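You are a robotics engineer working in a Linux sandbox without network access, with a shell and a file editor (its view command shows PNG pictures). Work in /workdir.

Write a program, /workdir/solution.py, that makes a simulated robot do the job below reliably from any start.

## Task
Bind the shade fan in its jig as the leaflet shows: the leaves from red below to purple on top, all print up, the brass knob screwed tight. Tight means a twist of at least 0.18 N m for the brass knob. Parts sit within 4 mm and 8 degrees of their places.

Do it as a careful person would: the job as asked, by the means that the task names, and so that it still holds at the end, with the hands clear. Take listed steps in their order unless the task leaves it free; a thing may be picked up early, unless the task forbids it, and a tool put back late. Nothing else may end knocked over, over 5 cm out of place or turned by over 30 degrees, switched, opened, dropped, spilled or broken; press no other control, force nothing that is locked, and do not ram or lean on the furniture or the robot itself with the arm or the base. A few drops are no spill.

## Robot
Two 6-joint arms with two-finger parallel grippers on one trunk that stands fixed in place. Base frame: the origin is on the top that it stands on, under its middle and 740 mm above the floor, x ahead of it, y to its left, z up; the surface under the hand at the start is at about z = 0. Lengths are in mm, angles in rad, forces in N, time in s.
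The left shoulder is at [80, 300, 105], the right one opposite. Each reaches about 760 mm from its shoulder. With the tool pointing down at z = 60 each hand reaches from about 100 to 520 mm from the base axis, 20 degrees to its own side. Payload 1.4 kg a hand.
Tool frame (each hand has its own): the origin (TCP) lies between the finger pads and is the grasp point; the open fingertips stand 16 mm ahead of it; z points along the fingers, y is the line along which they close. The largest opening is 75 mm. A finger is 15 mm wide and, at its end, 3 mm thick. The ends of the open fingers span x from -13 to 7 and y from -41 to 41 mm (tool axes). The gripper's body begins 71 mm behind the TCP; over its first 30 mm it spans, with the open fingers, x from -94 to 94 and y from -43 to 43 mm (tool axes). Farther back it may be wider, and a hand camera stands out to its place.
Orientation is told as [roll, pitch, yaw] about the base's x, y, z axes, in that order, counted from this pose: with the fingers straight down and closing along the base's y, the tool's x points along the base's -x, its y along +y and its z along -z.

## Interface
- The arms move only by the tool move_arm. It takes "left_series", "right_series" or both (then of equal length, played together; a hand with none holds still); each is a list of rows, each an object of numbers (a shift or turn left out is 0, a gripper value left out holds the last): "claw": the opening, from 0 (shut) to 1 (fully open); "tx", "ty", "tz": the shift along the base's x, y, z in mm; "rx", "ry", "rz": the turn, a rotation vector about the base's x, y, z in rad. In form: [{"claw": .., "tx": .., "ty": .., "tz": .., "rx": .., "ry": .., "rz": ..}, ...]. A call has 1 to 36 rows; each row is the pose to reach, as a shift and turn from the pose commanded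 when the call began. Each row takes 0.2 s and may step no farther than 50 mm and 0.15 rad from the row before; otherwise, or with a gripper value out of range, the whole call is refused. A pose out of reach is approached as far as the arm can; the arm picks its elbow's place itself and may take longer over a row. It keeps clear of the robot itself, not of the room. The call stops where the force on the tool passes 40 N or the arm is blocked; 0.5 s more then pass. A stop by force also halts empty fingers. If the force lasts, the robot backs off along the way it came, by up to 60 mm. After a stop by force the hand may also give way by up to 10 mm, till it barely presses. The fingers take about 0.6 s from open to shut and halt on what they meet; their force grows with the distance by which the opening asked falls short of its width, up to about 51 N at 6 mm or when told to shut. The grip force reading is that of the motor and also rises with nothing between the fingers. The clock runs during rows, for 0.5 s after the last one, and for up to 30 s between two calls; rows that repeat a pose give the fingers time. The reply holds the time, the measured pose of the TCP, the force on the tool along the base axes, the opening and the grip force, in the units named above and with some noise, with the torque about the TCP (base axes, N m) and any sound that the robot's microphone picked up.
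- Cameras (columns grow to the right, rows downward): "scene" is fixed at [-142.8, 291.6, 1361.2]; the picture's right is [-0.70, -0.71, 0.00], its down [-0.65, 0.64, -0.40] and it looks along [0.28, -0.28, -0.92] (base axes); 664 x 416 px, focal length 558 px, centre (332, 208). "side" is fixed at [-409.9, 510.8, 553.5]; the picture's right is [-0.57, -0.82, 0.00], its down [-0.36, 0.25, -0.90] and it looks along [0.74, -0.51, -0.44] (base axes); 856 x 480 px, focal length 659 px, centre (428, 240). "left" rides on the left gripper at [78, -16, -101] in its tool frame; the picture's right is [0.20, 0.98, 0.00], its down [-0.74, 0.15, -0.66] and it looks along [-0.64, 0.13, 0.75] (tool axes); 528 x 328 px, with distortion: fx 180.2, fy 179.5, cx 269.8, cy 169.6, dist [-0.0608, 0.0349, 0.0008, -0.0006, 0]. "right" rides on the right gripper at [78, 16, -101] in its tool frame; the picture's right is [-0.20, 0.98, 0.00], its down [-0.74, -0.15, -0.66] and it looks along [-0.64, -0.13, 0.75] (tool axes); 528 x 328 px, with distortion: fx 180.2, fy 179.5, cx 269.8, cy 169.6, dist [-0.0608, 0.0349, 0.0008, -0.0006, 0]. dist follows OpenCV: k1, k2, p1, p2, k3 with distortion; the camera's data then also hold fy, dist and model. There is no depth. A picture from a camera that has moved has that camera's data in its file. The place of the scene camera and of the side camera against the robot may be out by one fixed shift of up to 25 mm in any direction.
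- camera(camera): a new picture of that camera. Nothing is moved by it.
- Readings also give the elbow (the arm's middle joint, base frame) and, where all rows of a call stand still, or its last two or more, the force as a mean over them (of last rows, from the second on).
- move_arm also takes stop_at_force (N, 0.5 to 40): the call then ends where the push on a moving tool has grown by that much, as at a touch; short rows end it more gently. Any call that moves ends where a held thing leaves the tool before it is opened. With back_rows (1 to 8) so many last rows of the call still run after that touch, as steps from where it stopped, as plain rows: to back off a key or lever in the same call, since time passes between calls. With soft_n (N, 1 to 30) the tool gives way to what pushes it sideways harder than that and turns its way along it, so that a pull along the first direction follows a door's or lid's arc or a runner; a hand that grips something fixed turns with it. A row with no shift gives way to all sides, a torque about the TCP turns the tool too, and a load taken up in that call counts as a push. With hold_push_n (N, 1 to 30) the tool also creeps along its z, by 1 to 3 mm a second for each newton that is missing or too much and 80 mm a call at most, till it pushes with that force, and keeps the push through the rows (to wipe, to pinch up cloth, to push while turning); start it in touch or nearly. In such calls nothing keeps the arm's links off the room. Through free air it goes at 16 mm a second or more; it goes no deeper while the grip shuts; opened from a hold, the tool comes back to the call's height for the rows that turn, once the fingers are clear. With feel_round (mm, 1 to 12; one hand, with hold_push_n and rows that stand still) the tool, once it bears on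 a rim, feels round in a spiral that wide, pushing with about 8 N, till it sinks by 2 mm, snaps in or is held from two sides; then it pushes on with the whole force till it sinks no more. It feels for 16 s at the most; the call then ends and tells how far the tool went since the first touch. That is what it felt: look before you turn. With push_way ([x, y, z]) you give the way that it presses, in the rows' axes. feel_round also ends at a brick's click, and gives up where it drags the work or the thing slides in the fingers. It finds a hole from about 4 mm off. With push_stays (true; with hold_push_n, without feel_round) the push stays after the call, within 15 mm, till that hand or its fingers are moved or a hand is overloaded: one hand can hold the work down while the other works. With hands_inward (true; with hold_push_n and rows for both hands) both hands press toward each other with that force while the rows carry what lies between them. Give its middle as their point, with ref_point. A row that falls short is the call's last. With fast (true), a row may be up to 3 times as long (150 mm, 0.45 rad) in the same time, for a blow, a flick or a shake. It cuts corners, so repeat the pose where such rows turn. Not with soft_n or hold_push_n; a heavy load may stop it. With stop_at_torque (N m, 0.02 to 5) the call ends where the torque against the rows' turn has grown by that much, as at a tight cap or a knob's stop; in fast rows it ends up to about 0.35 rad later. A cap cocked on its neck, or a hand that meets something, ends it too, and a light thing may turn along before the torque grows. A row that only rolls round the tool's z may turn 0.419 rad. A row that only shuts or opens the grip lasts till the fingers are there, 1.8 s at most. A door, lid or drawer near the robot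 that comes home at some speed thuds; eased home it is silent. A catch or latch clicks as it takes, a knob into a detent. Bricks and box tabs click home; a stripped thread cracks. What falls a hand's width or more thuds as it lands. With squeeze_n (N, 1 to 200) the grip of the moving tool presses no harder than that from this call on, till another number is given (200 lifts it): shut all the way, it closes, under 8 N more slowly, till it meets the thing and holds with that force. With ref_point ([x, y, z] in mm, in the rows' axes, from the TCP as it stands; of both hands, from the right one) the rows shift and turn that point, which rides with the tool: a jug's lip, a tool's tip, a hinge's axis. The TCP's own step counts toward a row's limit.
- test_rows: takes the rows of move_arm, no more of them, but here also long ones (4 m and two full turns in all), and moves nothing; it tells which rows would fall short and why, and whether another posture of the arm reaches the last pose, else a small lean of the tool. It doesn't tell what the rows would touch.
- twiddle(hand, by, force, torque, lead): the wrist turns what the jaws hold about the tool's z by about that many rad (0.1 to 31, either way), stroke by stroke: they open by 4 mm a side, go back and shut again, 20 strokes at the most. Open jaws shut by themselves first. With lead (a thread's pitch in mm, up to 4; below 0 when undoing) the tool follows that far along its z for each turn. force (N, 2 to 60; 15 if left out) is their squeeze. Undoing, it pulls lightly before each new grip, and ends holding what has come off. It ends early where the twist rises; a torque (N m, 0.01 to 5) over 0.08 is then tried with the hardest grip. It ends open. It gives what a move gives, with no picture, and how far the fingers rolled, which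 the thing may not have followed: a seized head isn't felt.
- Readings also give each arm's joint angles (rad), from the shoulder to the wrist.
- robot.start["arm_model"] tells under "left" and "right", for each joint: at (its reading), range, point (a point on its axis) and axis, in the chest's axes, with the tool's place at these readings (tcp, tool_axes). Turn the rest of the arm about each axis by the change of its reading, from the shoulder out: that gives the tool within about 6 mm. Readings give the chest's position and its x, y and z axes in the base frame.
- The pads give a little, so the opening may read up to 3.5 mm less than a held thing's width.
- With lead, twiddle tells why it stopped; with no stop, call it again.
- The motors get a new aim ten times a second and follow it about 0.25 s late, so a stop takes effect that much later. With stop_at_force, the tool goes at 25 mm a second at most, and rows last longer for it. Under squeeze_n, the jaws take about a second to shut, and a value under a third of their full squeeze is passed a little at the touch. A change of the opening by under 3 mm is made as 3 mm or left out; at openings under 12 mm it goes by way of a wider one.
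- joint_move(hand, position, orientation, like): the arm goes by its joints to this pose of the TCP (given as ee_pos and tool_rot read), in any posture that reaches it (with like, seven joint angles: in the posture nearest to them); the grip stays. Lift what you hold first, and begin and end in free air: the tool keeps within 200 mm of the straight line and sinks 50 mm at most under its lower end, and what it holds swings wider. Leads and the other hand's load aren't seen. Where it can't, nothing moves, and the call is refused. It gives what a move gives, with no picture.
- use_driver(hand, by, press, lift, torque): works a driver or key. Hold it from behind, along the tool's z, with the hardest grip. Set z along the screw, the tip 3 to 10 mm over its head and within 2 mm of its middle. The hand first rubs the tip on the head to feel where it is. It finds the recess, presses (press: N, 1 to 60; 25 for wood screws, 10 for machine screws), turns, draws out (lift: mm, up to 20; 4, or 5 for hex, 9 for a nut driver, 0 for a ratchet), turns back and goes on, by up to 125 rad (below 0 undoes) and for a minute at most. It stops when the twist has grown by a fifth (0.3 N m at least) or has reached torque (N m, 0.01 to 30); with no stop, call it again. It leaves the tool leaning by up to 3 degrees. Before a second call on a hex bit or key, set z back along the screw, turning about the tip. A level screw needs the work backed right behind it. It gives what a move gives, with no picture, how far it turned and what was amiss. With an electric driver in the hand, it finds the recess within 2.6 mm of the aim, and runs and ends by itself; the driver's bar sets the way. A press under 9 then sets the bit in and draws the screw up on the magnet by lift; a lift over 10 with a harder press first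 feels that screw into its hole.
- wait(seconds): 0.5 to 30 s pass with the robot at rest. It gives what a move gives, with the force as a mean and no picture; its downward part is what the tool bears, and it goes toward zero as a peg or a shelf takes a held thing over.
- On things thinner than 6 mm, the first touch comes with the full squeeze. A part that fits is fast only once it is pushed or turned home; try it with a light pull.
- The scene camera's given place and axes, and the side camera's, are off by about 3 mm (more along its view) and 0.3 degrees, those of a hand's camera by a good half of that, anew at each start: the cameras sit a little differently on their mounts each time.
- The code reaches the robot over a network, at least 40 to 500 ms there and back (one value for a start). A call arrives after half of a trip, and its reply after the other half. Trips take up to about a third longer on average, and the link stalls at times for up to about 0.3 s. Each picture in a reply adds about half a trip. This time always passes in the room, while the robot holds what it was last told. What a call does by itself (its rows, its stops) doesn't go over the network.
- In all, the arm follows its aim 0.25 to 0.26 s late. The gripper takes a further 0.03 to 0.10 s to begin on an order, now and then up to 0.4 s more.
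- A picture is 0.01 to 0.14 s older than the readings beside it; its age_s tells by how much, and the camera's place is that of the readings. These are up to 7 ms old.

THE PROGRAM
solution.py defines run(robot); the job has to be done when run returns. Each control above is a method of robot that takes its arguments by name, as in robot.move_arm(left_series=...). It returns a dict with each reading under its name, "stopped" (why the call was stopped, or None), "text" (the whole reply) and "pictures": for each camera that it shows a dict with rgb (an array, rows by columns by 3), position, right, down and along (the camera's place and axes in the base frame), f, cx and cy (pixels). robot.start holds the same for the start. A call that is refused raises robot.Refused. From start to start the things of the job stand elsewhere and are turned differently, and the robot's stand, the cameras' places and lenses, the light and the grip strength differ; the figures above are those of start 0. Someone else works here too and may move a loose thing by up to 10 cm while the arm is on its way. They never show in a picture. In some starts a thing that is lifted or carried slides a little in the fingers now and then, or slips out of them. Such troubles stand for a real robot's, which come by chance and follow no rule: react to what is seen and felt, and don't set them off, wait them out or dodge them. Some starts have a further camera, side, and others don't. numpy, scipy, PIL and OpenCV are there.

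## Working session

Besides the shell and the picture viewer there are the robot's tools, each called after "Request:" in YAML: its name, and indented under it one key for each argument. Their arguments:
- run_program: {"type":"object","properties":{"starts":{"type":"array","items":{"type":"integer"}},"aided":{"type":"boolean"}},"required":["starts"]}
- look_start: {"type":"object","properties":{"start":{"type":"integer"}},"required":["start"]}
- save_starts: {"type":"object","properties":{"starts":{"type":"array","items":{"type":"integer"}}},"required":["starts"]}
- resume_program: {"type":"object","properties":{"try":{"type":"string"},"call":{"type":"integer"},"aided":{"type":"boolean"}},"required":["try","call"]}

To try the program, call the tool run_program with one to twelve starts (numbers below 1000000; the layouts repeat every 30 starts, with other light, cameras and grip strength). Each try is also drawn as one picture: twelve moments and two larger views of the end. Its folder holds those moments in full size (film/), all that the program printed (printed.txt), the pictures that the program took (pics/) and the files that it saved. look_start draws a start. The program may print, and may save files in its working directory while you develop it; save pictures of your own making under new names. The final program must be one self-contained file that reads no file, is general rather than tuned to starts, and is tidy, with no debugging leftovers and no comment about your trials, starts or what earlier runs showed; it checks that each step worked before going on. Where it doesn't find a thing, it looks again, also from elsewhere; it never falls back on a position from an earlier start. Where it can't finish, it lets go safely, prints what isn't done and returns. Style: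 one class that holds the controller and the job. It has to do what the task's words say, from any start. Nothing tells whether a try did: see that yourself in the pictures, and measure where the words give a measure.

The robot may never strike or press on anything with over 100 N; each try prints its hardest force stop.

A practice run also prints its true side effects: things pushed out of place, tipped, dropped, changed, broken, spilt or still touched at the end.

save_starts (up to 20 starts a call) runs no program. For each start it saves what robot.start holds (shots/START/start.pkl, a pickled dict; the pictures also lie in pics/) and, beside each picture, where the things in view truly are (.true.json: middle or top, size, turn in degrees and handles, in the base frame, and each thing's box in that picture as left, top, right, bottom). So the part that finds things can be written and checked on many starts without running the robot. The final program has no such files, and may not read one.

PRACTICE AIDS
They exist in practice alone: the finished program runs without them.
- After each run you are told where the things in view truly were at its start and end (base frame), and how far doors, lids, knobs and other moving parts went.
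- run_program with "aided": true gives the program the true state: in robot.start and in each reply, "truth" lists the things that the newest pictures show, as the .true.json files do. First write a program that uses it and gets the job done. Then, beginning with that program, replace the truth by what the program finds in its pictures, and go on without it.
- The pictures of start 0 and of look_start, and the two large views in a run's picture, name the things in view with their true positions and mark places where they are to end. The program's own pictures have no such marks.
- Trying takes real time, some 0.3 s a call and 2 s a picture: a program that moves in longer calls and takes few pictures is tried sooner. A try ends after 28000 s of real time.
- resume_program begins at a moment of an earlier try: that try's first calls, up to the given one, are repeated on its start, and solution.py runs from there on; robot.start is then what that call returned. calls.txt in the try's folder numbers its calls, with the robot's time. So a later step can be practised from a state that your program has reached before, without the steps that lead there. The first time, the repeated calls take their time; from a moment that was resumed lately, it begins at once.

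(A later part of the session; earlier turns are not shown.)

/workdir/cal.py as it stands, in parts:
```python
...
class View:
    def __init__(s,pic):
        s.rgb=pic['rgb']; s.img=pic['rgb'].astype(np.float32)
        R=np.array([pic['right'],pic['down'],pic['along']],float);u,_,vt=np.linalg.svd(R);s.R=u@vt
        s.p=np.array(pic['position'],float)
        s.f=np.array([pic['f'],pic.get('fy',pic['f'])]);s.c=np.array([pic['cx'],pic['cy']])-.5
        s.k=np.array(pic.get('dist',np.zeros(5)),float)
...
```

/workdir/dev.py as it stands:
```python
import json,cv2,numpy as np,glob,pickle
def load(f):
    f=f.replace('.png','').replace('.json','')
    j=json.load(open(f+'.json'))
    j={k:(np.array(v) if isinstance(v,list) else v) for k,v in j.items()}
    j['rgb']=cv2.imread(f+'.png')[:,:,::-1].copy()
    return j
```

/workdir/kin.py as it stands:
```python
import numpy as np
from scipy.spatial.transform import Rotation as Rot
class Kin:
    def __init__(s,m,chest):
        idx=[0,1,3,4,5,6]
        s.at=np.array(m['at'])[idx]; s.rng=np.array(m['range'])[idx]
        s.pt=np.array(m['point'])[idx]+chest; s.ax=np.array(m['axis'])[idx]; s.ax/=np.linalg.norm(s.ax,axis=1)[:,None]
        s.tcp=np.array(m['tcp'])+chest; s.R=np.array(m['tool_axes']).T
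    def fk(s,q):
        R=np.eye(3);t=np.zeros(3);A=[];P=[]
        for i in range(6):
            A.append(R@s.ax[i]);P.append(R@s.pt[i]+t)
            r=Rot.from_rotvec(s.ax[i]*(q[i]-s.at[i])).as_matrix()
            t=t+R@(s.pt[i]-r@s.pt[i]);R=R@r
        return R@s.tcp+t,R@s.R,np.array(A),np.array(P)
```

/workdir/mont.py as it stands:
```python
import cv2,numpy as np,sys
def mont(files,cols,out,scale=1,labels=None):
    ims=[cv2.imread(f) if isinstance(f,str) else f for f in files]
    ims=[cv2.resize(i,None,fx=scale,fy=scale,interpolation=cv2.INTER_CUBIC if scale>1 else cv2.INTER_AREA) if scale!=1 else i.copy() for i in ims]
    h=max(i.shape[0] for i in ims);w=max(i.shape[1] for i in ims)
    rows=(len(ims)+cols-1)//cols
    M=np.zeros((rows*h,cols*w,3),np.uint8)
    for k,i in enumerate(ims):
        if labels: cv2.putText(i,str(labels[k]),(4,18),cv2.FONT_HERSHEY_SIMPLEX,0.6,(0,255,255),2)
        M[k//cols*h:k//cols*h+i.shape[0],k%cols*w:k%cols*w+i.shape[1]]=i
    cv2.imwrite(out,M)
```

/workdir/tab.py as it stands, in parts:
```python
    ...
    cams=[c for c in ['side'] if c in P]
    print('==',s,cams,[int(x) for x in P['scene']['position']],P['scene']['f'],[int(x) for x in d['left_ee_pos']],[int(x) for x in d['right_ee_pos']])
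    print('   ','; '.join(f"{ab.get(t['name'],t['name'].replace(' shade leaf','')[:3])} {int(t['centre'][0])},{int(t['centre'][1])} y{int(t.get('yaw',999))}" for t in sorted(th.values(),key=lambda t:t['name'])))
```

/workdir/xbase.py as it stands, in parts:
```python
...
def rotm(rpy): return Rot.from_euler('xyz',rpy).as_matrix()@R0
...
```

Request:
run_program:
  starts: [1,14,20]
  aided: true

```text
start 1: the program ran to its end; ended at 89 s after 152 calls; force stops 0; side effects: none; picture: runs/006_start1/film.png
truly, at the start (base frame, mm): binding jig middle [305.0, -120.0, 32.0], turned -90.0 degrees; back cover middle [445.0, -90.0, 32.0], turned -66.0 degrees; red shade leaf middle [406.0, 156.0, 16.0], turned -88.0 degrees; orange shade leaf middle [346.0, -410.0, 16.0], turned -107.0 degrees; yellow shade leaf middle [205.0, -365.0, 16.0], turned -106.0 degrees; green shade leaf middle [332.0, 153.0, 16.0], turned -86.0 degrees; teal shade leaf middle [184.0, 146.0, 16.0], turned -85.0 degrees; blue shade leaf middle [275.0, -388.0, 16.0], turned -111.0 degrees; purple shade leaf middle [416.0, -433.0, 16.0], turned -109.0 degrees; front cover middle [258.0, 150.0, 16.0], turned -89.0 degrees; brass knob middle [393.0, -218.0, 7.0], turned 177.0 degrees; leaf rest middle [310.0, -399.0, 7.0], turned -108.0 degrees; tape cuttings box middle [575.0, 335.0, 35.0], turned -90.0 degrees; leaf rest middle [295.0, 151.0, 7.0], turned -87.0 degrees; cover rest middle [412.0, -90.0, 7.0], turned -93.0 degrees; leaflet middle [609.0, -120.0, 133.0], turned -90.0 degrees
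truly, at the end (base frame, mm): binding jig middle [305.0, -120.0, 32.0], turned -90.0 degrees; back cover middle [445.0, -90.0, 32.0], turned -66.0 degrees; red shade leaf middle [406.0, 156.0, 16.0], turned -88.0 degrees; orange shade leaf middle [346.0, -410.0, 16.0], turned -107.0 degrees; yellow shade leaf middle [205.0, -365.0, 16.0], turned -106.0 degrees; green shade leaf middle [332.0, 153.0, 16.0], turned -86.0 degrees; teal shade leaf middle [184.0, 146.0, 16.0], turned -85.0 degrees; blue shade leaf middle [275.0, -388.0, 16.0], turned -111.0 degrees; purple shade leaf middle [416.0, -433.0, 16.0], turned -109.0 degrees; front cover middle [258.0, 150.0, 16.0], turned -89.0 degrees; brass knob middle [393.0, -218.0, 7.0], turned 177.0 degrees; cover rest middle [412.0, -90.0, 7.0], turned -93.0 degrees; tape cuttings box middle [575.0, 335.0, 35.0], turned -90.0 degrees; leaf rest middle [295.0, 151.0, 7.0], turned -87.0 degrees; leaflet middle [609.0, -120.0, 133.0], turned -90.0 degrees; leaf rest middle [310.0, -399.0, 7.0], turned -108.0 degrees
-6.  6.  6.  6.] [ 1. -8.  8. -7. -2. -1.]
sweep [ 9.  9. -9.  9.  9.  9.] [ 4.  0.  1.  4.  3. -1.]
sweep [ 12.  12. -12.  12.  12.  12.] [ 4.  2. -1.  4.  3. -1.]
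sweep [ 15.  15. -15.  15.  15.  15.] [10.  9. -8. 14.  9. 10.]
sweep [ 18.  18. -18.  18.  18.  18.] [ 10.   9. -12.  16.   7.   8.]
sweep [ 21.  21. -21.  21.  21.  21.] [ 13.  13. -15.  18.  10.   8.]
sweep [ 24.  24. -24.  24.  24.  24.] [ 15.  13. -15.  16.  10.  10.]
sweep [ 27.  27. -27.  27.  27.  27.] [ 22.  20. -19.  23.  19.  20.]
sweep [ 30.  30. -30.  30.  30.  30.] [ 25.  20. -19.  23.  22.  22.]
sweep [ 27.  27. -27.  27.  27.  27.] [ 25.  20. -19.  23.  21.  22.]
sweep [ 24.  24. -24.  24.  24.  24.] [ 22.  20. -19.  21.  19.  22.]
sweep [ 21.  21. -21.  21.  21.  21.] [ 22.  20. -19.  21.  21.  22.]
sweep [ 18.  18. -18.  18.  18.  18.] [ 20.  20. -19.  21.  21.  22.]
sweep [ 15.  15. -15.  15.  15.  15.] [ 20.  20. -19.  16.  19.  22.]
sweep [ 12.  12. -12.  12.  12.  12.] [ 15.  18. -13.  14.  16.  18.]
sweep [ 9.  9. -9.  9.  9.  9.] [ 13.  20. -13.  14.  16.  18.]
sweep [ 6.  6. -6.  6.  6.  6.] [ 13.  20. -13.  14.  16.  18.]
sweep [ 3.  3. -3.  3.  3.  3.] [  8.  18. -13.  11.  10.   6.]
sweep [0. 0. 0. 0. 0. 0.] [  3.  16. -12.   9.   5.   4.]
dither8 [  5.  -9. -18. -19.  13.  17.] [  6.  -7. -13. -19.  14.  17.]
dither8 [  4.   9.   2.  17.  13. -20.] [  6.   4.  13.  13.  14. -20.]
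dither8 [ 14. -19.   9. -13.  15.   2.] [ 13. -14.  15. -13.  16.  -1.]
dither14 [ -8.  -3. -19. -15.   7.   6.] [-10.  -3. -19. -17.  10.   4.]
dither14 [ 5. -5. 20. 19.  7.  6.] [ 4. -3. 23. 20. 10.  4.]
dither14 [  8.  -4. -15.   9.   1.  -8.] [  8.  -3. -15.  11.   3.  -8.]
step [ -2.  47.  52. -17.   9. -21.] [ -1.  32.  53. -17.   5. -15.]
hold [ -2.  47.  52. -17.   9. -21.] [ -1.  33.  55. -17.   5. -15.]
step [ 11. -19. -13.  47. -33.  15.] [  8.  -8.   1.  37. -21.   8.]
hold [ 11. -19. -13.  47. -33.  15.] [  8.  -8.   1.  39. -21.   8.]
step [-50.  40.  34. -31.  45. -53.] [-45.  28.  34. -33.  40. -45.]
hold [-50.  40.  34. -31.  45. -53.] [-45.  28.  34. -33.  40. -43.]
step [-20. -42.  -6.  36. -32. -54.] [-24. -29.   6.  27. -21. -48.]
hold [-20. -42.  -6.  36. -32. -54.] [-24. -29.   6.  27. -21. -48.]
step [-11. -36. -49.  10. -24.  21.] [-15. -29. -43.  20. -23.  11.]
hold [-11. -36. -49.  10. -24.  21.] [-15. -29. -43.  20. -23.  11.]
step [-36.  53. -16. -47.  15.  51.] [-36.  37. -17. -47.   5.  39.]
hold [-36.  53. -16. -47.  15.  51.] [-36.  37. -17. -47.   5.  39.]

start 14: the program ran to its end; ended at 135 s after 152 calls; force stops 0; side effects: none; picture: runs/006_start14/film.png
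truly, at the start (base frame, mm): binding jig middle [309.0, -148.0, 32.0], turned 89.0 degrees; back cover middle [156.0, -67.0, 22.0], turned -102.0 degrees; red shade leaf middle [410.0, 148.0, 16.0], turned -88.0 degrees; orange shade leaf middle [350.0, -407.0, 16.0], turned -104.0 degrees; yellow shade leaf middle [208.0, -368.0, 16.0], turned -103.0 degrees; green shade leaf middle [336.0, 143.0, 16.0], turned -86.0 degrees; teal shade leaf middle [188.0, 135.0, 16.0], turned -85.0 degrees; blue shade leaf middle [279.0, -388.0, 16.0], turned -108.0 degrees; purple shade leaf middle [422.0, -427.0, 16.0], turned -106.0 degrees; front cover middle [262.0, 139.0, 16.0], turned -89.0 degrees; brass knob middle [193.0, -244.0, 7.0], turned -19.0 degrees; leaf rest middle [315.0, -397.0, 7.0], turned -105.0 degrees; tape cuttings box middle [575.0, 335.0, 35.0], turned -90.0 degrees; cover rest middle [410.0, -120.0, 7.0], turned -90.0 degrees; leaf rest middle [299.0, 141.0, 7.0], turned -87.0 degrees; leaflet middle [601.0, -92.0, 133.0], turned -85.0 degrees
truly, at the end (base frame, mm): binding jig middle [309.0, -148.0, 32.0], turned 89.0 degrees; back cover middle [156.0, -67.0, 22.0], turned -102.0 degrees; red shade leaf middle [410.0, 148.0, 16.0], turned -88.0 degrees; orange shade leaf middle [350.0, -407.0, 16.0], turned -104.0 degrees; yellow shade leaf middle [208.0, -368.0, 16.0], turned -103.0 degrees; green shade leaf middle [336.0, 143.0, 16.0], turned -86.0 degrees; teal shade leaf middle [188.0, 135.0, 16.0], turned -85.0 degrees; blue shade leaf middle [279.0, -388.0, 16.0], turned -108.0 degrees; purple shade leaf middle [422.0, -427.0, 16.0], turned -106.0 degrees; front cover middle [262.0, 139.0, 16.0], turned -89.0 degrees; brass knob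 middle [193.0, -244.0, 7.0], turned -19.0 degrees; cover rest middle [410.0, -120.0, 7.0], turned -90.0 degrees; tape cuttings box middle [575.0, 335.0, 35.0], turned -90.0 degrees; leaf rest middle [299.0, 141.0, 7.0], turned -87.0 degrees; leaflet middle [601.0, -92.0, 133.0], turned -85.0 degrees; leaf rest middle [315.0, -397.0, 7.0], turned -105.0 degrees
 0. -6.]
sweep [ 6.  6. -6.  6.  6.  6.] [ 0. -3.  2.  2.  0. -4.]
sweep [ 9.  9. -9.  9.  9.  9.] [ 4. -3.  2.  2.  0. -1.]
sweep [ 12.  12. -12.  12.  12.  12.] [ 7.  2. -5. 11.  5.  9.]
sweep [ 15.  15. -15.  15.  15.  15.] [ 7.  2. -5. 11.  5.  9.]
sweep [ 18.  18. -18.  18.  18.  18.] [ 14.  11. -11.  16.  12.  13.]
sweep [ 21.  21. -21.  21.  21.  21.] [ 14.  11. -11.  16.  12.  13.]
sweep [ 24.  24. -24.  24.  24.  24.] [ 14.  11. -12.  16.  12.  13.]
sweep [ 27.  27. -27.  27.  27.  27.] [ 23.  14. -12.  16.  21.  18.]
sweep [ 30.  30. -30.  30.  30.  30.] [ 26.  25. -25.  27.  26.  27.]
sweep [ 27.  27. -27.  27.  27.  27.] [ 25.  25. -25.  25.  24.  27.]
sweep [ 24.  24. -24.  24.  24.  24.] [ 25.  25. -25.  25.  24.  27.]
sweep [ 21.  21. -21.  21.  21.  21.] [ 21.  25. -25.  25.  21.  25.]
sweep [ 18.  18. -18.  18.  18.  18.] [ 20.  25. -25.  23.  21.  25.]
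sweep [ 15.  15. -15.  15.  15.  15.] [ 20.  25. -25.  23.  21.  25.]
sweep [ 12.  12. -12.  12.  12.  12.] [ 20.  23. -16.  14.  21.  25.]
sweep [ 9.  9. -9.  9.  9.  9.] [13. 19. -7.  9. 16. 15.]
sweep [ 6.  6. -6.  6.  6.  6.] [13. 19. -7.  9. 14. 13.]
sweep [ 3.  3. -3.  3.  3.  3.] [ 6. 18. -7.  9.  9.  9.]
sweep [0. 0. 0. 0. 0. 0.] [ 2. 11. -4.  4.  5.  8.]
dither8 [  5.  -9. -18. -19.  13.  17.] [  7.  -5. -12. -22.  14.  16.]
dither8 [  4.   9.   2.  17.  13. -20.] [  4.   7.   2.  18.  10. -22.]
dither8 [ 14. -19.   9. -13.  15.   2.] [ 14. -12.  10. -12.  14.   4.]
dither14 [ -8.  -3. -19. -15.   7.   6.] [ -8.  -5. -14. -17.   7.   6.]
dither14 [ 5. -5. 20. 19.  7.  6.] [ 2. -5. 23. 21.  7.  4.]
dither14 [  8.  -4. -15.   9.   1.  -8.] [  7.  -0. -14.   6.   2.  -6.]
step [ -2.  47.  52. -17.   9. -21.] [  2.  37.  47. -13.   5. -18.]
hold [ -2.  47.  52. -17.   9. -21.] [  2.  37.  47. -13.   5. -18.]
step [ 11. -19. -13.  47. -33.  15.] [  7.  -0.  -9.  42. -25.  11.]
hold [ 11. -19. -13.  47. -33.  15.] [  7.  -0.  -9.  41. -26.  11.]
step [-50.  40.  34. -31.  45. -53.] [-43.  32.  26. -24.  40. -43.]
hold [-50.  40.  34. -31.  45. -53.] [-43.  32.  28. -24.  40. -41.]
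step [-20. -42.  -6.  36. -32. -54.] [-22. -35.  12.  27. -30. -45.]
hold [-20. -42.  -6.  36. -32. -54.] [-21. -36.  10.  27. -30. -45.]
step [-11. -36. -49.  10. -24.  21.] [-15. -35. -32.  13. -28.  18.]
hold [-11. -36. -49.  10. -24.  21.] [-15. -36. -33.  13. -28.  16.]
step [-36.  53. -16. -47.  15.  51.] [-31.  39. -18. -43.  10.  46.]
hold [-36.  53. -16. -47.  15.  51.] [-31.  39. -18. -43.  10.  46.]

start 20: the program ran to its end; ended at 95 s after 152 calls; force stops 0; side effects: none; picture: runs/006_start20/film.png
truly, at the start (base frame, mm): binding jig middle [300.0, -142.0, 32.0], turned 82.0 degrees; back cover middle [406.0, -194.0, 36.0], turned -84.0 degrees; red shade leaf middle [374.0, 122.0, 16.0], turned -91.0 degrees; orange shade leaf middle [353.0, -383.0, 16.0], turned -87.0 degrees; yellow shade leaf middle [205.0, -387.0, 16.0], turned -86.0 degrees; green shade leaf middle [300.0, 123.0, 16.0], turned -89.0 degrees; teal shade leaf middle [152.0, 124.0, 16.0], turned -88.0 degrees; blue shade leaf middle [279.0, -385.0, 16.0], turned -91.0 degrees; purple shade leaf middle [427.0, -380.0, 16.0], turned -89.0 degrees; front cover middle [226.0, 123.0, 16.0], turned -92.0 degrees; brass knob middle [159.0, -233.0, 7.0], turned 167.0 degrees; cover rest middle [406.0, -194.0, 7.0], turned -84.0 degrees; leaf rest middle [316.0, -384.0, 7.0], turned -88.0 degrees; tape cuttings box middle [575.0, 335.0, 35.0], turned -90.0 degrees; leaf rest middle [263.0, 123.0, 7.0], turned -90.0 degrees; dye lot cards box middle [615.0, -465.0, 30.0], turned -90.0 degrees
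truly, at the end (base frame, mm): binding jig middle [300.0, -142.0, 32.0], turned 82.0 degrees; back cover middle [406.0, -194.0, 36.0], turned -84.0 degrees; red shade leaf middle [374.0, 122.0, 16.0], turned -91.0 degrees; orange shade leaf middle [353.0, -383.0, 16.0], turned -87.0 degrees; yellow shade leaf middle [205.0, -387.0, 16.0], turned -86.0 degrees; green shade leaf middle [300.0, 123.0, 16.0], turned -89.0 degrees; teal shade leaf middle [152.0, 124.0, 16.0], turned -88.0 degrees; blue shade leaf middle [279.0, -385.0, 16.0], turned -91.0 degrees; purple shade leaf middle [427.0, -380.0, 16.0], turned -89.0 degrees; front cover middle [226.0, 123.0, 16.0], turned -92.0 degrees; brass knob middle [159.0, -233.0, 7.0], turned 167.0 degrees; cover rest middle [406.0, -194.0, 7.0], turned -84.0 degrees; tape cuttings box middle [575.0, 335.0, 35.0], turned -90.0 degrees; leaf rest middle [263.0, 123.0, 7.0], turned -90.0 degrees; leaf rest middle [316.0, -384.0, 7.0], turned -88.0 degrees; leaflet middle [605.0, -24.0, 133.0], turned -88.0 degrees
.  3.] [-3. -9.  9. -4. -5. -5.]
sweep [ 6.  6. -6.  6.  6.  6.] [ 2. -9.  9. -6. -5. -3.]
sweep [ 9.  9. -9.  9.  9.  9.] [4. 0. 2. 3. 0. 4.]
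sweep [ 12.  12. -12.  12.  12.  12.] [8. 0. 2. 3. 2. 5.]
sweep [ 15.  15. -15.  15.  15.  15.] [8. 0. 2. 3. 2. 5.]
sweep [ 18.  18. -18.  18.  18.  18.] [13.  9. -5. 12.  7.  7.]
sweep [ 21.  21. -21.  21.  21.  21.] [16.  9. -6. 13. 16. 16.]
sweep [ 24.  24. -24.  24.  24.  24.] [20. 10. -8. 13. 16. 19.]
sweep [ 27.  27. -27.  27.  27.  27.] [20. 12. -8. 12. 17. 19.]
sweep [ 30.  30. -30.  30.  30.  30.] [ 21.  21. -17.  20.  21.  19.]
sweep [ 27.  27. -27.  27.  27.  27.] [ 21.  21. -17.  20.  21.  19.]
sweep [ 24.  24. -24.  24.  24.  24.] [ 20.  21. -17.  20.  19.  18.]
sweep [ 21.  21. -21.  21.  21.  21.] [ 20.  21. -17.  20.  19.  19.]
sweep [ 18.  18. -18.  18.  18.  18.] [ 16.  21. -17.  18.  19.  18.]
sweep [ 15.  15. -15.  15.  15.  15.] [ 18.  21. -17.  18.  19.  18.]
sweep [ 12.  12. -12.  12.  12.  12.] [ 16.  21. -17.  17.  16.  16.]
sweep [ 9.  9. -9.  9.  9.  9.] [ 15.  21. -17.  18.  16.  16.]
sweep [ 6.  6. -6.  6.  6.  6.] [ 11.  19. -15.  10.  10.  14.]
sweep [ 3.  3. -3.  3.  3.  3.] [  9.  21. -15.  12.  10.  12.]
sweep [0. 0. 0. 0. 0. 0.] [ 4. 15. -8.  6.  5. 11.]
dither8 [  5.  -9. -18. -19.  13.  17.] [  6.  -5. -13. -22.  14.  16.]
dither8 [  4.   9.   2.  17.  13. -20.] [  6.  10.   2.  17.  14. -21.]
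dither8 [ 14. -19.   9. -13.  15.   2.] [ 13. -11.   8. -15.  14.   2.]
dither14 [ -8.  -3. -19. -15.   7.   6.] [ -8.  -2. -17. -16.   7.   5.]
dither14 [ 5. -5. 20. 19.  7.  6.] [ 6. -7. 23. 18.  7.  7.]
dither14 [  8.  -4. -15.   9.   1.  -8.] [  9.  -4. -12.   8.   2.  -7.]
step [ -2.  47.  52. -17.   9. -21.] [  4.  36.  44.  -9.   3. -19.]
hold [ -2.  47.  52. -17.   9. -21.] [  4.  36.  44.  -9.   3. -17.]
step [ 11. -19. -13.  47. -33.  15.] [  9. -16.   8.  36. -25.   9.]
hold [ 11. -19. -13.  47. -33.  15.] [  9. -16.   8.  36. -26.   9.]
step [-50.  40.  34. -31.  45. -53.] [-47.  29.  30. -29.  38. -43.]
hold [-50.  40.  34. -31.  45. -53.] [-47.  29.  30. -27.  38. -43.]
step [-20. -42.  -6.  36. -32. -54.] [-26. -28.   1.  31. -23. -49.]
hold [-20. -42.  -6.  36. -32. -54.] [-24. -28.  -1.  31. -26. -49.]
step [-11. -36. -49.  10. -24.  21.] [-20. -28. -41.  18. -25.  11.]
hold [-11. -36. -49.  10. -24.  21.] [-20. -30. -41.  18. -25.   9.]
step [-36.  53. -16. -47.  15.  51.] [-29.  40. -17. -46.   9.  42.]
hold [-36.  53. -16. -47.  15.  51.] [-29.  40. -17. -46.   9.  42.]
```

```bash
cd /workdir
cat > vis0.py <<'E'
import numpy as np,cv2
from scipy.spatial.transform import Rotation
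def unit(v): return v/np.maximum(np.linalg.norm(v,axis=-1,keepdims=True),1e-9)
def pose(R=np.eye(3),t=(0,0,0)):
    T=np.eye(4);T[:3,:3]=R;T[:3,3]=t;return T
def turn(v): return Rotation.from_rotvec(v).as_matrix()
def apply(T,P): return np.asarray(P,float)@T[:3,:3].T+T[:3,3]
inv=np.linalg.inv
class View:
    def __init__(s,pic):
        s.rgb=pic['rgb']; s.img=pic['rgb'].astype(np.float32)
        u,_,vt=np.linalg.svd(np.array([pic['right'],pic['down'],pic['along']],float));s.R=u@vt
        s.p=np.array(pic['position'],float)
        s.f=np.array([pic['f'],pic.get('fy',pic['f'])]);s.c=np.array([pic['cx'],pic['cy']])-.5
        s.k=np.array(pic.get('dist',np.zeros(5)),float)
        s.free=np.ones(s.rgb.shape[:2],bool);s.free[:3]=s.free[-3:]=False;s.free[:,:3]=s.free[:,-3:]=False
    def project(s,P):
        Q=(P-s.p)@s.R.T
        z=np.maximum(Q[...,2],1e-3)
        x,y=Q[...,0]/z,Q[...,1]/z;r=x*x+y*y
        g=1+r*(s.k[0]+r*s.k[1])
        return np.stack([x*g+2*s.k[2]*x*y+s.k[3]*(r+2*x*x),y*g+s.k[2]*(r+2*y*y)+2*s.k[3]*x*y],-1)*s.f+s.c
    def rays(s,uv):
        K=np.array([[s.f[0],0,s.c[0]],[0,s.f[1],s.c[1]],[0,0,1]])
        q=cv2.undistortPoints(np.asarray(uv,float).reshape(-1,1,2),K,s.k)[:,0]
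        return unit(np.c_[q,np.ones(len(q))]@s.R)
    def sample(s,uv):
        uv=np.clip(uv,-9,9999).astype(np.float32)
        return cv2.remap(s.img,uv[...,0],uv[...,1],cv2.INTER_CUBIC,borderMode=cv2.BORDER_REPLICATE)
    def sees(s,uv):
        h,w=s.free.shape
        return s.free[np.clip(uv[...,1]+.5,0,h-1).astype(int),np.clip(uv[...,0]+.5,0,w-1).astype(int)]
def seg(a,b,step,m=2):
    a,b=np.array(a,float),np.array(b,float);L=np.linalg.norm(b-a);n=max(2,int(L/step));t=np.linspace(m,L-m,n)[:,None]/L
    return a+(b-a)*t,np.tile((b-a)/L,(n,1))
def circ(c,r,n):
    a=np.arange(n)*2*np.pi/n
    return np.array(c)+r*np.c_[np.cos(a),np.sin(a),0*a],np.c_[-np.sin(a),np.cos(a),0*a]
def box(x,y,z0,z1,eye,step=4,sil=True):
    c=[(x,-y),(x,y),(-x,y),(-x,-y)];E=[]
    for i,w in enumerate((eye[0]-x,eye[1]-y,-eye[0]-x,-eye[1]-y)):
        z=z0 if (w>0 and sil) else z1
        E.append(seg(c[i]+(z,),c[(i+1)%4]+(z,),step))
    return E
def pin(x,y,r,z0,z1,eye,step=3):
    d=eye[:2]-(x,y);D=np.linalg.norm(d);E=[]
    if D>2.5*r:
        a=np.arctan2(d[1],d[0]);b=np.arccos(r/D)
        for s in(1,-1):
            q=(x+r*np.cos(a+s*b),y+r*np.sin(a+s*b));E.append(seg(q+(z0,),q+(z1,),step,.5))
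    return E
def candidates(v,X,T,reach):
    u=v.project(X);t=unit(v.project(X+.1*T)-u);n=np.c_[t[:,1],-t[:,0]]
    o=np.arange(-reach-1,reach+1.01,.5)
    g=u[:,None]+n[:,None]*o[None,:,None]
    pr=sum(v.sample(g+t[:,None]*k) for k in(-.8,0,.8))/3
    d=np.linalg.norm(pr[:,2:]-pr[:,:-2],axis=2);o=o[1:-1]
    a,b,c=d[:,:-2],d[:,1:-1],d[:,2:]
    pk=(b>a)&(b>=c)&v.sees(g[:,2:-2])
    off=o[1:-1]+.25*(a-c)/np.minimum(a-2*b+c,-1e-6)
    w=pk*b*b/(b*b+12**2)
    return u,n,np.where(pk,off,99),w,v.sees(u)
def fit(v,edges,T,sig=(.05,8),reaches=(8,5,3,2,2),T0=None):
    T0=T if T0 is None else T0
    W=np.diag([1/sig[0]**2]*3+[1/sig[1]**2]*3)
    for reach in reaches:
        E=edges(apply(inv(T),v.p));X=np.concatenate([e[0] for e in E]);D=np.concatenate([e[1] for e in E])
        u,n,off,w,seen=candidates(v,apply(T,X),D@T[:3,:3].T,reach)
        for s in(reach/2,reach/3.5,reach/5):
            P=apply(T,X);uu=v.project(P);r=off-((uu-u)*n).sum(1)[:,None]
            k=w/(1+(r/s)**2)**2;j=k.argmax(1);i=np.arange(len(j));r=r[i,j];k=k[i,j]
            G=np.stack([((v.project(P+.1*e)-uu)*n).sum(1)*10 for e in np.eye(3)],1)
            J=np.c_[np.cross(P-T[:3,3],G),G];k=k/(s*s*2)
            e=np.r_[Rotation.from_matrix(T0[:3,:3]@T[:3,:3].T).as_rotvec(),T0[:3,3]-T[:3,3]]
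            H=J.T@(J*k[:,None])+W
            d=np.linalg.solve(H,J.T@(k*r)+W@e)
            T=pose(turn(d[:3])@T[:3,:3],T[:3,3]+d[3:])
    return T,(w[i,j]*np.exp(-.5*(r/.6)**2)).sum(),np.linalg.inv(H),(uu,r,seen)
PINS=[(60,26,64),(60,-26,64),(-50,26,33),(-50,-26,33),(85.5,0,33),(-85.5,0,33)]
def jig_edges(eye):
    E=box(107.5,42,1.3,12,eye)+box(78,12.5,12,20,eye,sil=False)
    for x,y,z in PINS: E+=[circ((x,y,z),2,8)]+pin(x,y,4,14,z-4,eye)
    return E
E
cat > an1.py <<'E'
from vis0 import *
from kin import Kin
from xbase import rotm
import pickle,time
import matplotlib; matplotlib.use('Agg'); import matplotlib.pyplot as plt
fig,ax=plt.subplots(3,6,figsize=(18,9))
for a,s in enumerate((1,14,20)):
    qc,rec,am,jig=pickle.load(open(f'runs/006_start{s}/rec.pkl','rb'))
    TJ=pose(turn([0,0,np.radians(jig['yaw'])]),jig['centre'][:2]+[0])
    T=None;out=[]
    for tag,q,r,pc in rec:
        if pc is None: continue
        v=View(pc);v.free[128:]=False
        if T is None:
            res=[fit(v,jig_edges,pose(t=np.random.randn(3)*(8,8,3))@TJ,T0=TJ,sig=(.05,15)) for i in range(30)]
            T=max(res,key=lambda z:z[1])[0]
        t=time.time();T,sc,C,_=fit(v,jig_edges,T,reaches=(4,2,2),T0=TJ,sig=(.05,15));dt=time.time()-t
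        tool=pose(rotm(r['right_tool_rot']),r['right_ee_pos']);true=TJ@inv(T)@tool
        out.append(np.r_[true[:3,3]-tool[:3,3],Rotation.from_matrix(true[:3,:3]@tool[:3,:3].T).as_rotvec()*1000,tool[:3,3],sc])
    out=np.array(out);print(s,out.mean(0).round(1),out.std(0).round(2),dt,np.sqrt(np.diag(C)).round(4))
    for k in range(6):
        ax[a,k].plot(out[:,k]-out[:,k].mean())
        if k<3: ax[a,k].plot((out[:,6+k]-out[:,6+k].mean())/5)
plt.tight_layout();plt.savefig('v/a.png',dpi=80)
E
python3 an1.py
```

```text
Traceback (most recent call last):
  File "/workdir/an1.py", line 5, in <module>
    import matplotlib; matplotlib.use('Agg'); import matplotlib.pyplot as plt
    ^^^^^^^^^^^^^^^^^
ModuleNotFoundError: No module named 'matplotlib'
```

```bash
cd /workdir; cat > plot.py <<'E'
import cv2,numpy as np
def plot(series,w=320,h=200,title='',lim=None):
    im=np.full((h,w,3),255,np.uint8);A=np.concatenate(series);lo,hi=lim or (A.min(),A.max())
    for s,c in zip(series,[(200,0,0),(0,0,220),(0,150,0),(0,0,0),(200,0,200),(0,160,200)]):
        p=np.c_[np.linspace(5,w-5,len(s)),h-5-(s-lo)/(hi-lo+1e-9)*(h-25)].astype(np.int32);cv2.polylines(im,[p],False,c,1,cv2.LINE_AA)
    cv2.putText(im,f'{title} [{lo:.2f},{hi:.2f}]',(4,14),0,.45,(0,0,0),1);cv2.rectangle(im,(0,0),(w-1,h-1),(0,0,0))
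    return im
E
sed -i '/matplotlib/d;/^fig,ax/d;/ax\[a,k\]/d;/^plt/d' an1.py; cat >> an1.py <<'E'
        ims.append(plot([out[:,k]-out[:,k].mean()]+([(out[:,6+k]-out[:,6+k].mean())/5] if k<3 else []),300,180,'xyzRPY'[k]))
mont(ims,6,'v/a.png')
E
sed -i '1i from plot import plot\nfrom mont import mont\nims=[]' an1.py; python3 an1.py
```

```text
1 [ 1.400e+00  4.600e+00 -2.000e-01  3.110e+01 -1.530e+01 -5.540e+01
  3.297e+02 -1.198e+02  1.087e+02  2.393e+02] [ 1.66  1.2   0.36  8.49 19.65  2.66  4.24  3.74  4.48  8.81] 0.021634340286254883 [0.0031 0.0037 0.0008 0.0968 0.0879 0.226 ]
14 [  -0.5   -4.4    1.7  -46.5   -3.8   34.4  333.6 -148.2  108.8  277.5] [ 1.87  0.82  0.51  5.41 19.16  1.94  3.74  3.69  4.32 22.72] 0.010381221771240234 [0.0037 0.0033 0.0014 0.1106 0.132  0.3004]
20 [   0.6   -2.3   -1.2  -12.5  -16.5  -46.5  324.6 -145.3  108.9  263.5] [ 0.68  0.68  0.29  4.47  7.03  2.07  4.03  3.68  4.29 16.4 ] 0.01045370101928711 [0.0038 0.0043 0.0013 0.1041 0.1674 0.3127]
```

View /workdir/v/a.png

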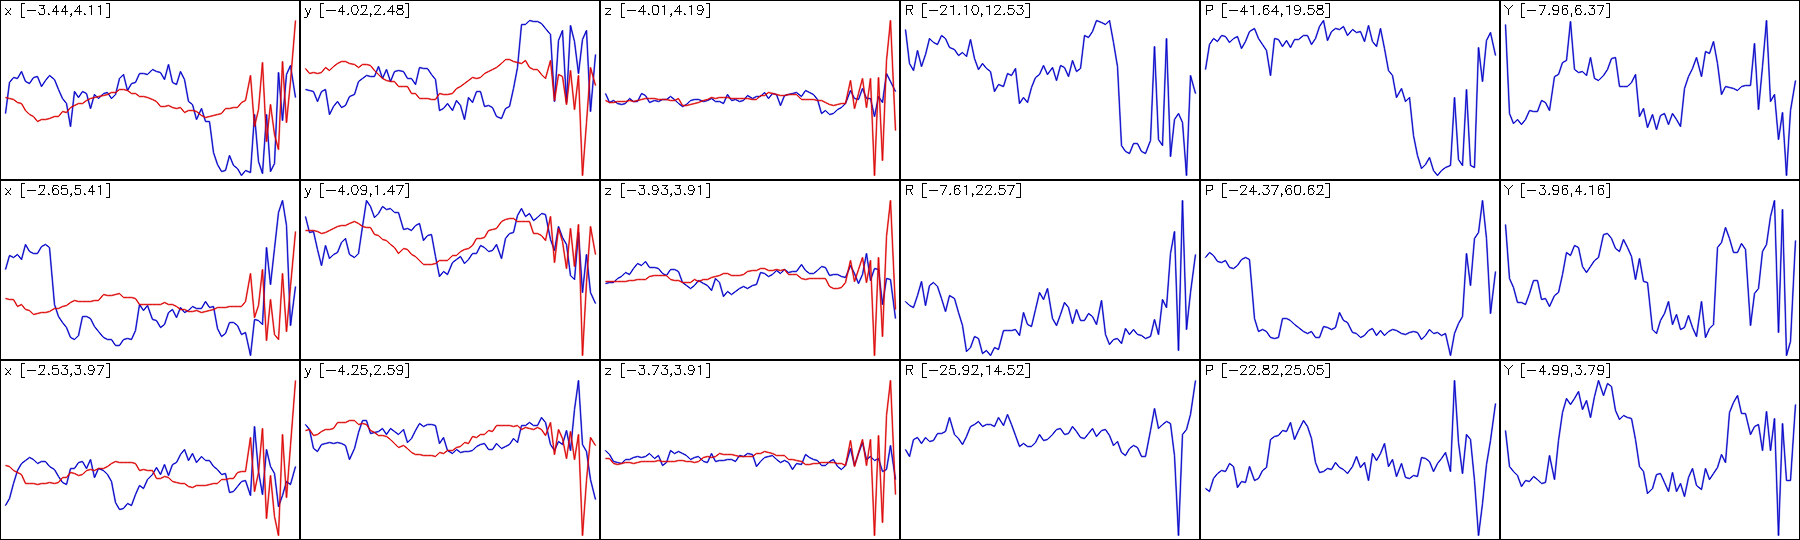

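```bash
cd /workdir; cat > an2.py <<'E'
from plot import plot
from mont import mont
from vis0 import *
from kin import Kin
from xbase import rotm
import pickle,time
from scipy.optimize import least_squares
ims=[]
for a,s in enumerate((1,14,20)):
    qc,rec,am,jig=pickle.load(open(f'runs/006_start{s}/rec.pkl','rb'))
    K=Kin(am['right'],np.array([0,0,105.]))
    rec=[r for r in rec if r[3] is not None][:66]
    v0=View(rec[0][3]);g0=cv2.cvtColor(v0.rgb,cv2.COLOR_RGB2GRAY)
    m=np.zeros(g0.shape,np.uint8);m[15:120,15:-15]=1;m[:200,15:130]=1;m[:200,440:-15]=1
    p0=cv2.goodFeaturesToTrack(g0,150,.01,6,mask=m)
    d=v0.rays(p0[:,0]);P=v0.p+d*((14-v0.p[2])/d[:,2])[:,None]
    ok=(P[:,0]<500)&(d[:,2]<-.3);P=P[ok];p0=p0[ok]
    out=[];p1=p0.copy()
    for tag,q,r,pc in rec:
        v=View(pc);g=cv2.cvtColor(v.rgb,cv2.COLOR_RGB2GRAY)
        p1,stt,_=cv2.calcOpticalFlowPyrLK(g0,g,p0,v.project(P).astype(np.float32).reshape(-1,1,2).copy(),winSize=(11,11),maxLevel=1,flags=cv2.OPTFLOW_USE_INITIAL_FLOW)
        tcp=np.array(r['right_ee_pos'])
        f=lambda x:(v.project((P-tcp-x[:3])@turn(x[3:])+tcp)-p1[:,0]).ravel()
        so=least_squares(f,np.zeros(6),loss='cauchy',f_scale=.2,x_scale=[1]*3+[.005]*3)
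        qq=np.array(r['right_joint angles'])[[0,1,3,4,5,6]]
        Pt,R,A,O=K.fk(qq);J=np.r_[np.cross(A,Pt-O).T,A.T]
        out.append(np.r_[so.x[:3],np.linalg.solve(J,so.x)*1000,tcp,qq*1000])
    out=np.array(out);out-=out.mean(0);print(len(P),np.median(abs(so.fun)))
    for k in range(9): ims.append(plot([out[:,k],out[:,9+k]/5],220,180,'xyz123456'[k]))
mont(ims,9,'v/a.png')
E
python3 an2.py
```

```text
149 0.2883761381291947
147 0.3075938460564416
96 0.22059499982055542
```

View /workdir/v/a.png

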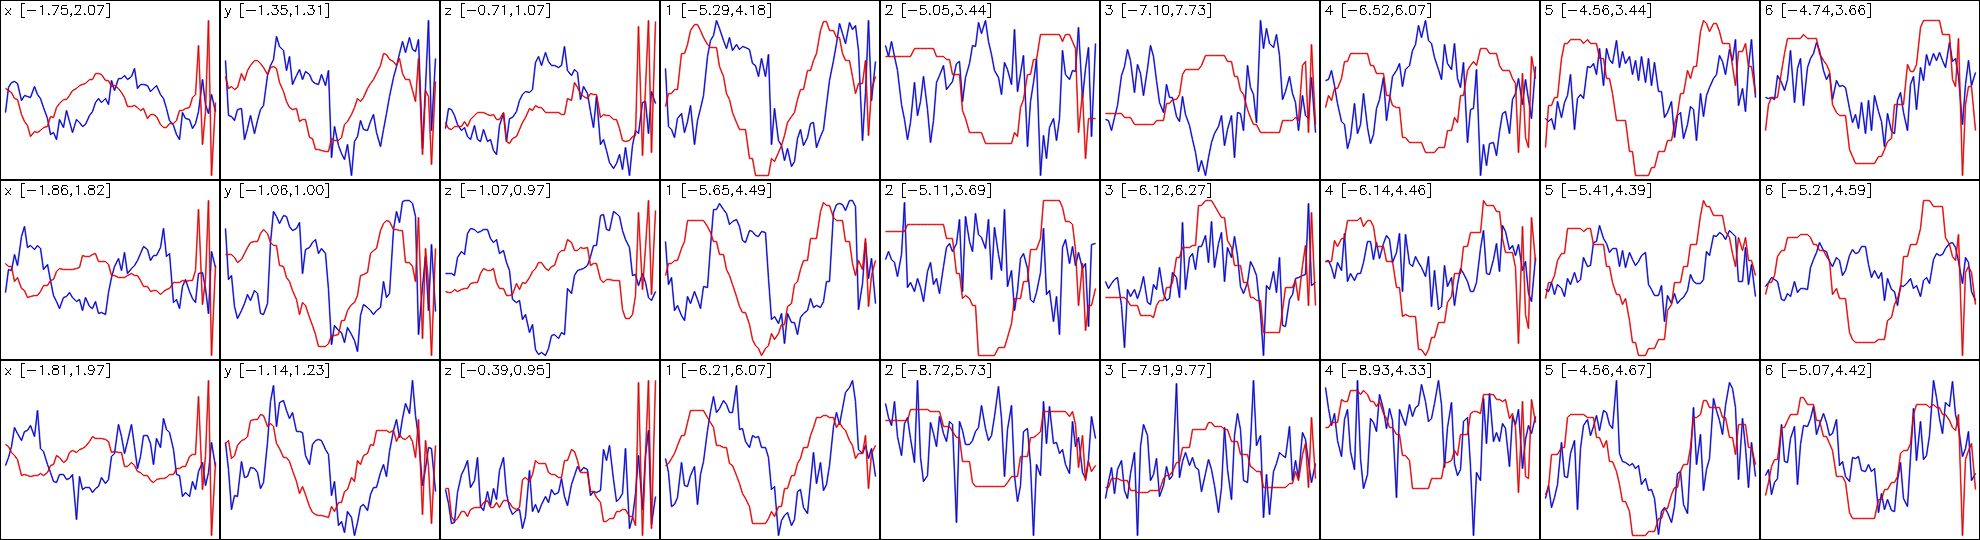

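```bash
cd /workdir
cat > cal2.py <<'E'
from vis0 import *
from dev import load
from mont import mont
def rect(v,T,x0,x1,y0,y1,z,sc):
    xs=np.arange(x0,x1,1/sc);ys=np.arange(y1,y0,-1/sc);X,Y=np.meshgrid(xs,ys)
    return np.clip(v.sample(v.project(apply(T,np.stack([X,Y,0*X+z],-1)))),0,255).astype(np.uint8)[:,:,::-1].copy()
def plate(eye): return box(80,21,0,4,eye,step=3)
def best(v,ed,T0,n=40,sig=(.05,15)):
    return max([fit(v,ed,pose(t=np.random.randn(3)*(6,6,2))@T0,T0=T0,sig=sig) for i in range(n)],key=lambda z:z[1])
def P(x,y,z,a): return pose(turn([0,0,np.radians(a)]),(x,y,z))
if __name__=='__main__':
  ims=[]
  for f,T0 in(('runs/004_start0/pics/015_right',P(293,-357,14,-114)),('runs/004_start0/pics/012_right',P(293,-357,14,-114)),('runs/005_start0/pics/018_right',P(452,-86,14,-94)),('runs/005_start0/pics/021_right',P(452,-86,14,-94))):
    v=View(load(f));T,sc,C,_=best(v,plate,T0);print(sc,T[:3,3].round(1),Rotation.from_matrix(T[:3,:3]@T0[:3,:3].T).as_rotvec().round(3),apply(inv(T),v.p).round(1))
    for z in((4,) if '004' in f else (4,45)):
        im=rect(v,T,-85,85,-25,25,z,10)
        for x in range(-80,81,10): cv2.line(im,((x+85)*10,235),((x+85)*10,265),(0,0,255),1)
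        cv2.rectangle(im,(50,40),(1650,460),(0,0,255));cv2.line(im,(0,250),(500,250),(0,0,255))
        ims.append(im[:,:900])
  mont(ims,2,'v/a.png',.9)
E
python3 cal2.py
```

```text
103.60695959466733 [ 296.5 -356.1   13.2] [ 0.018 -0.001 -0.025] [-110.     4.1  134.9]
111.40908888977592 [ 288.2 -356.1   11.9] [ 0.015  0.009 -0.024] [ 75.2  -2.6 189.2]
126.78531379845425 [453.6 -79.9  12.9] [ 0.006  0.042 -0.029] [-60.5 -52.9 196. ]
118.55649819188437 [453.  -80.7  12.6] [ 0.009  0.03  -0.03 ] [-91.4 -44.9 174.1]
```

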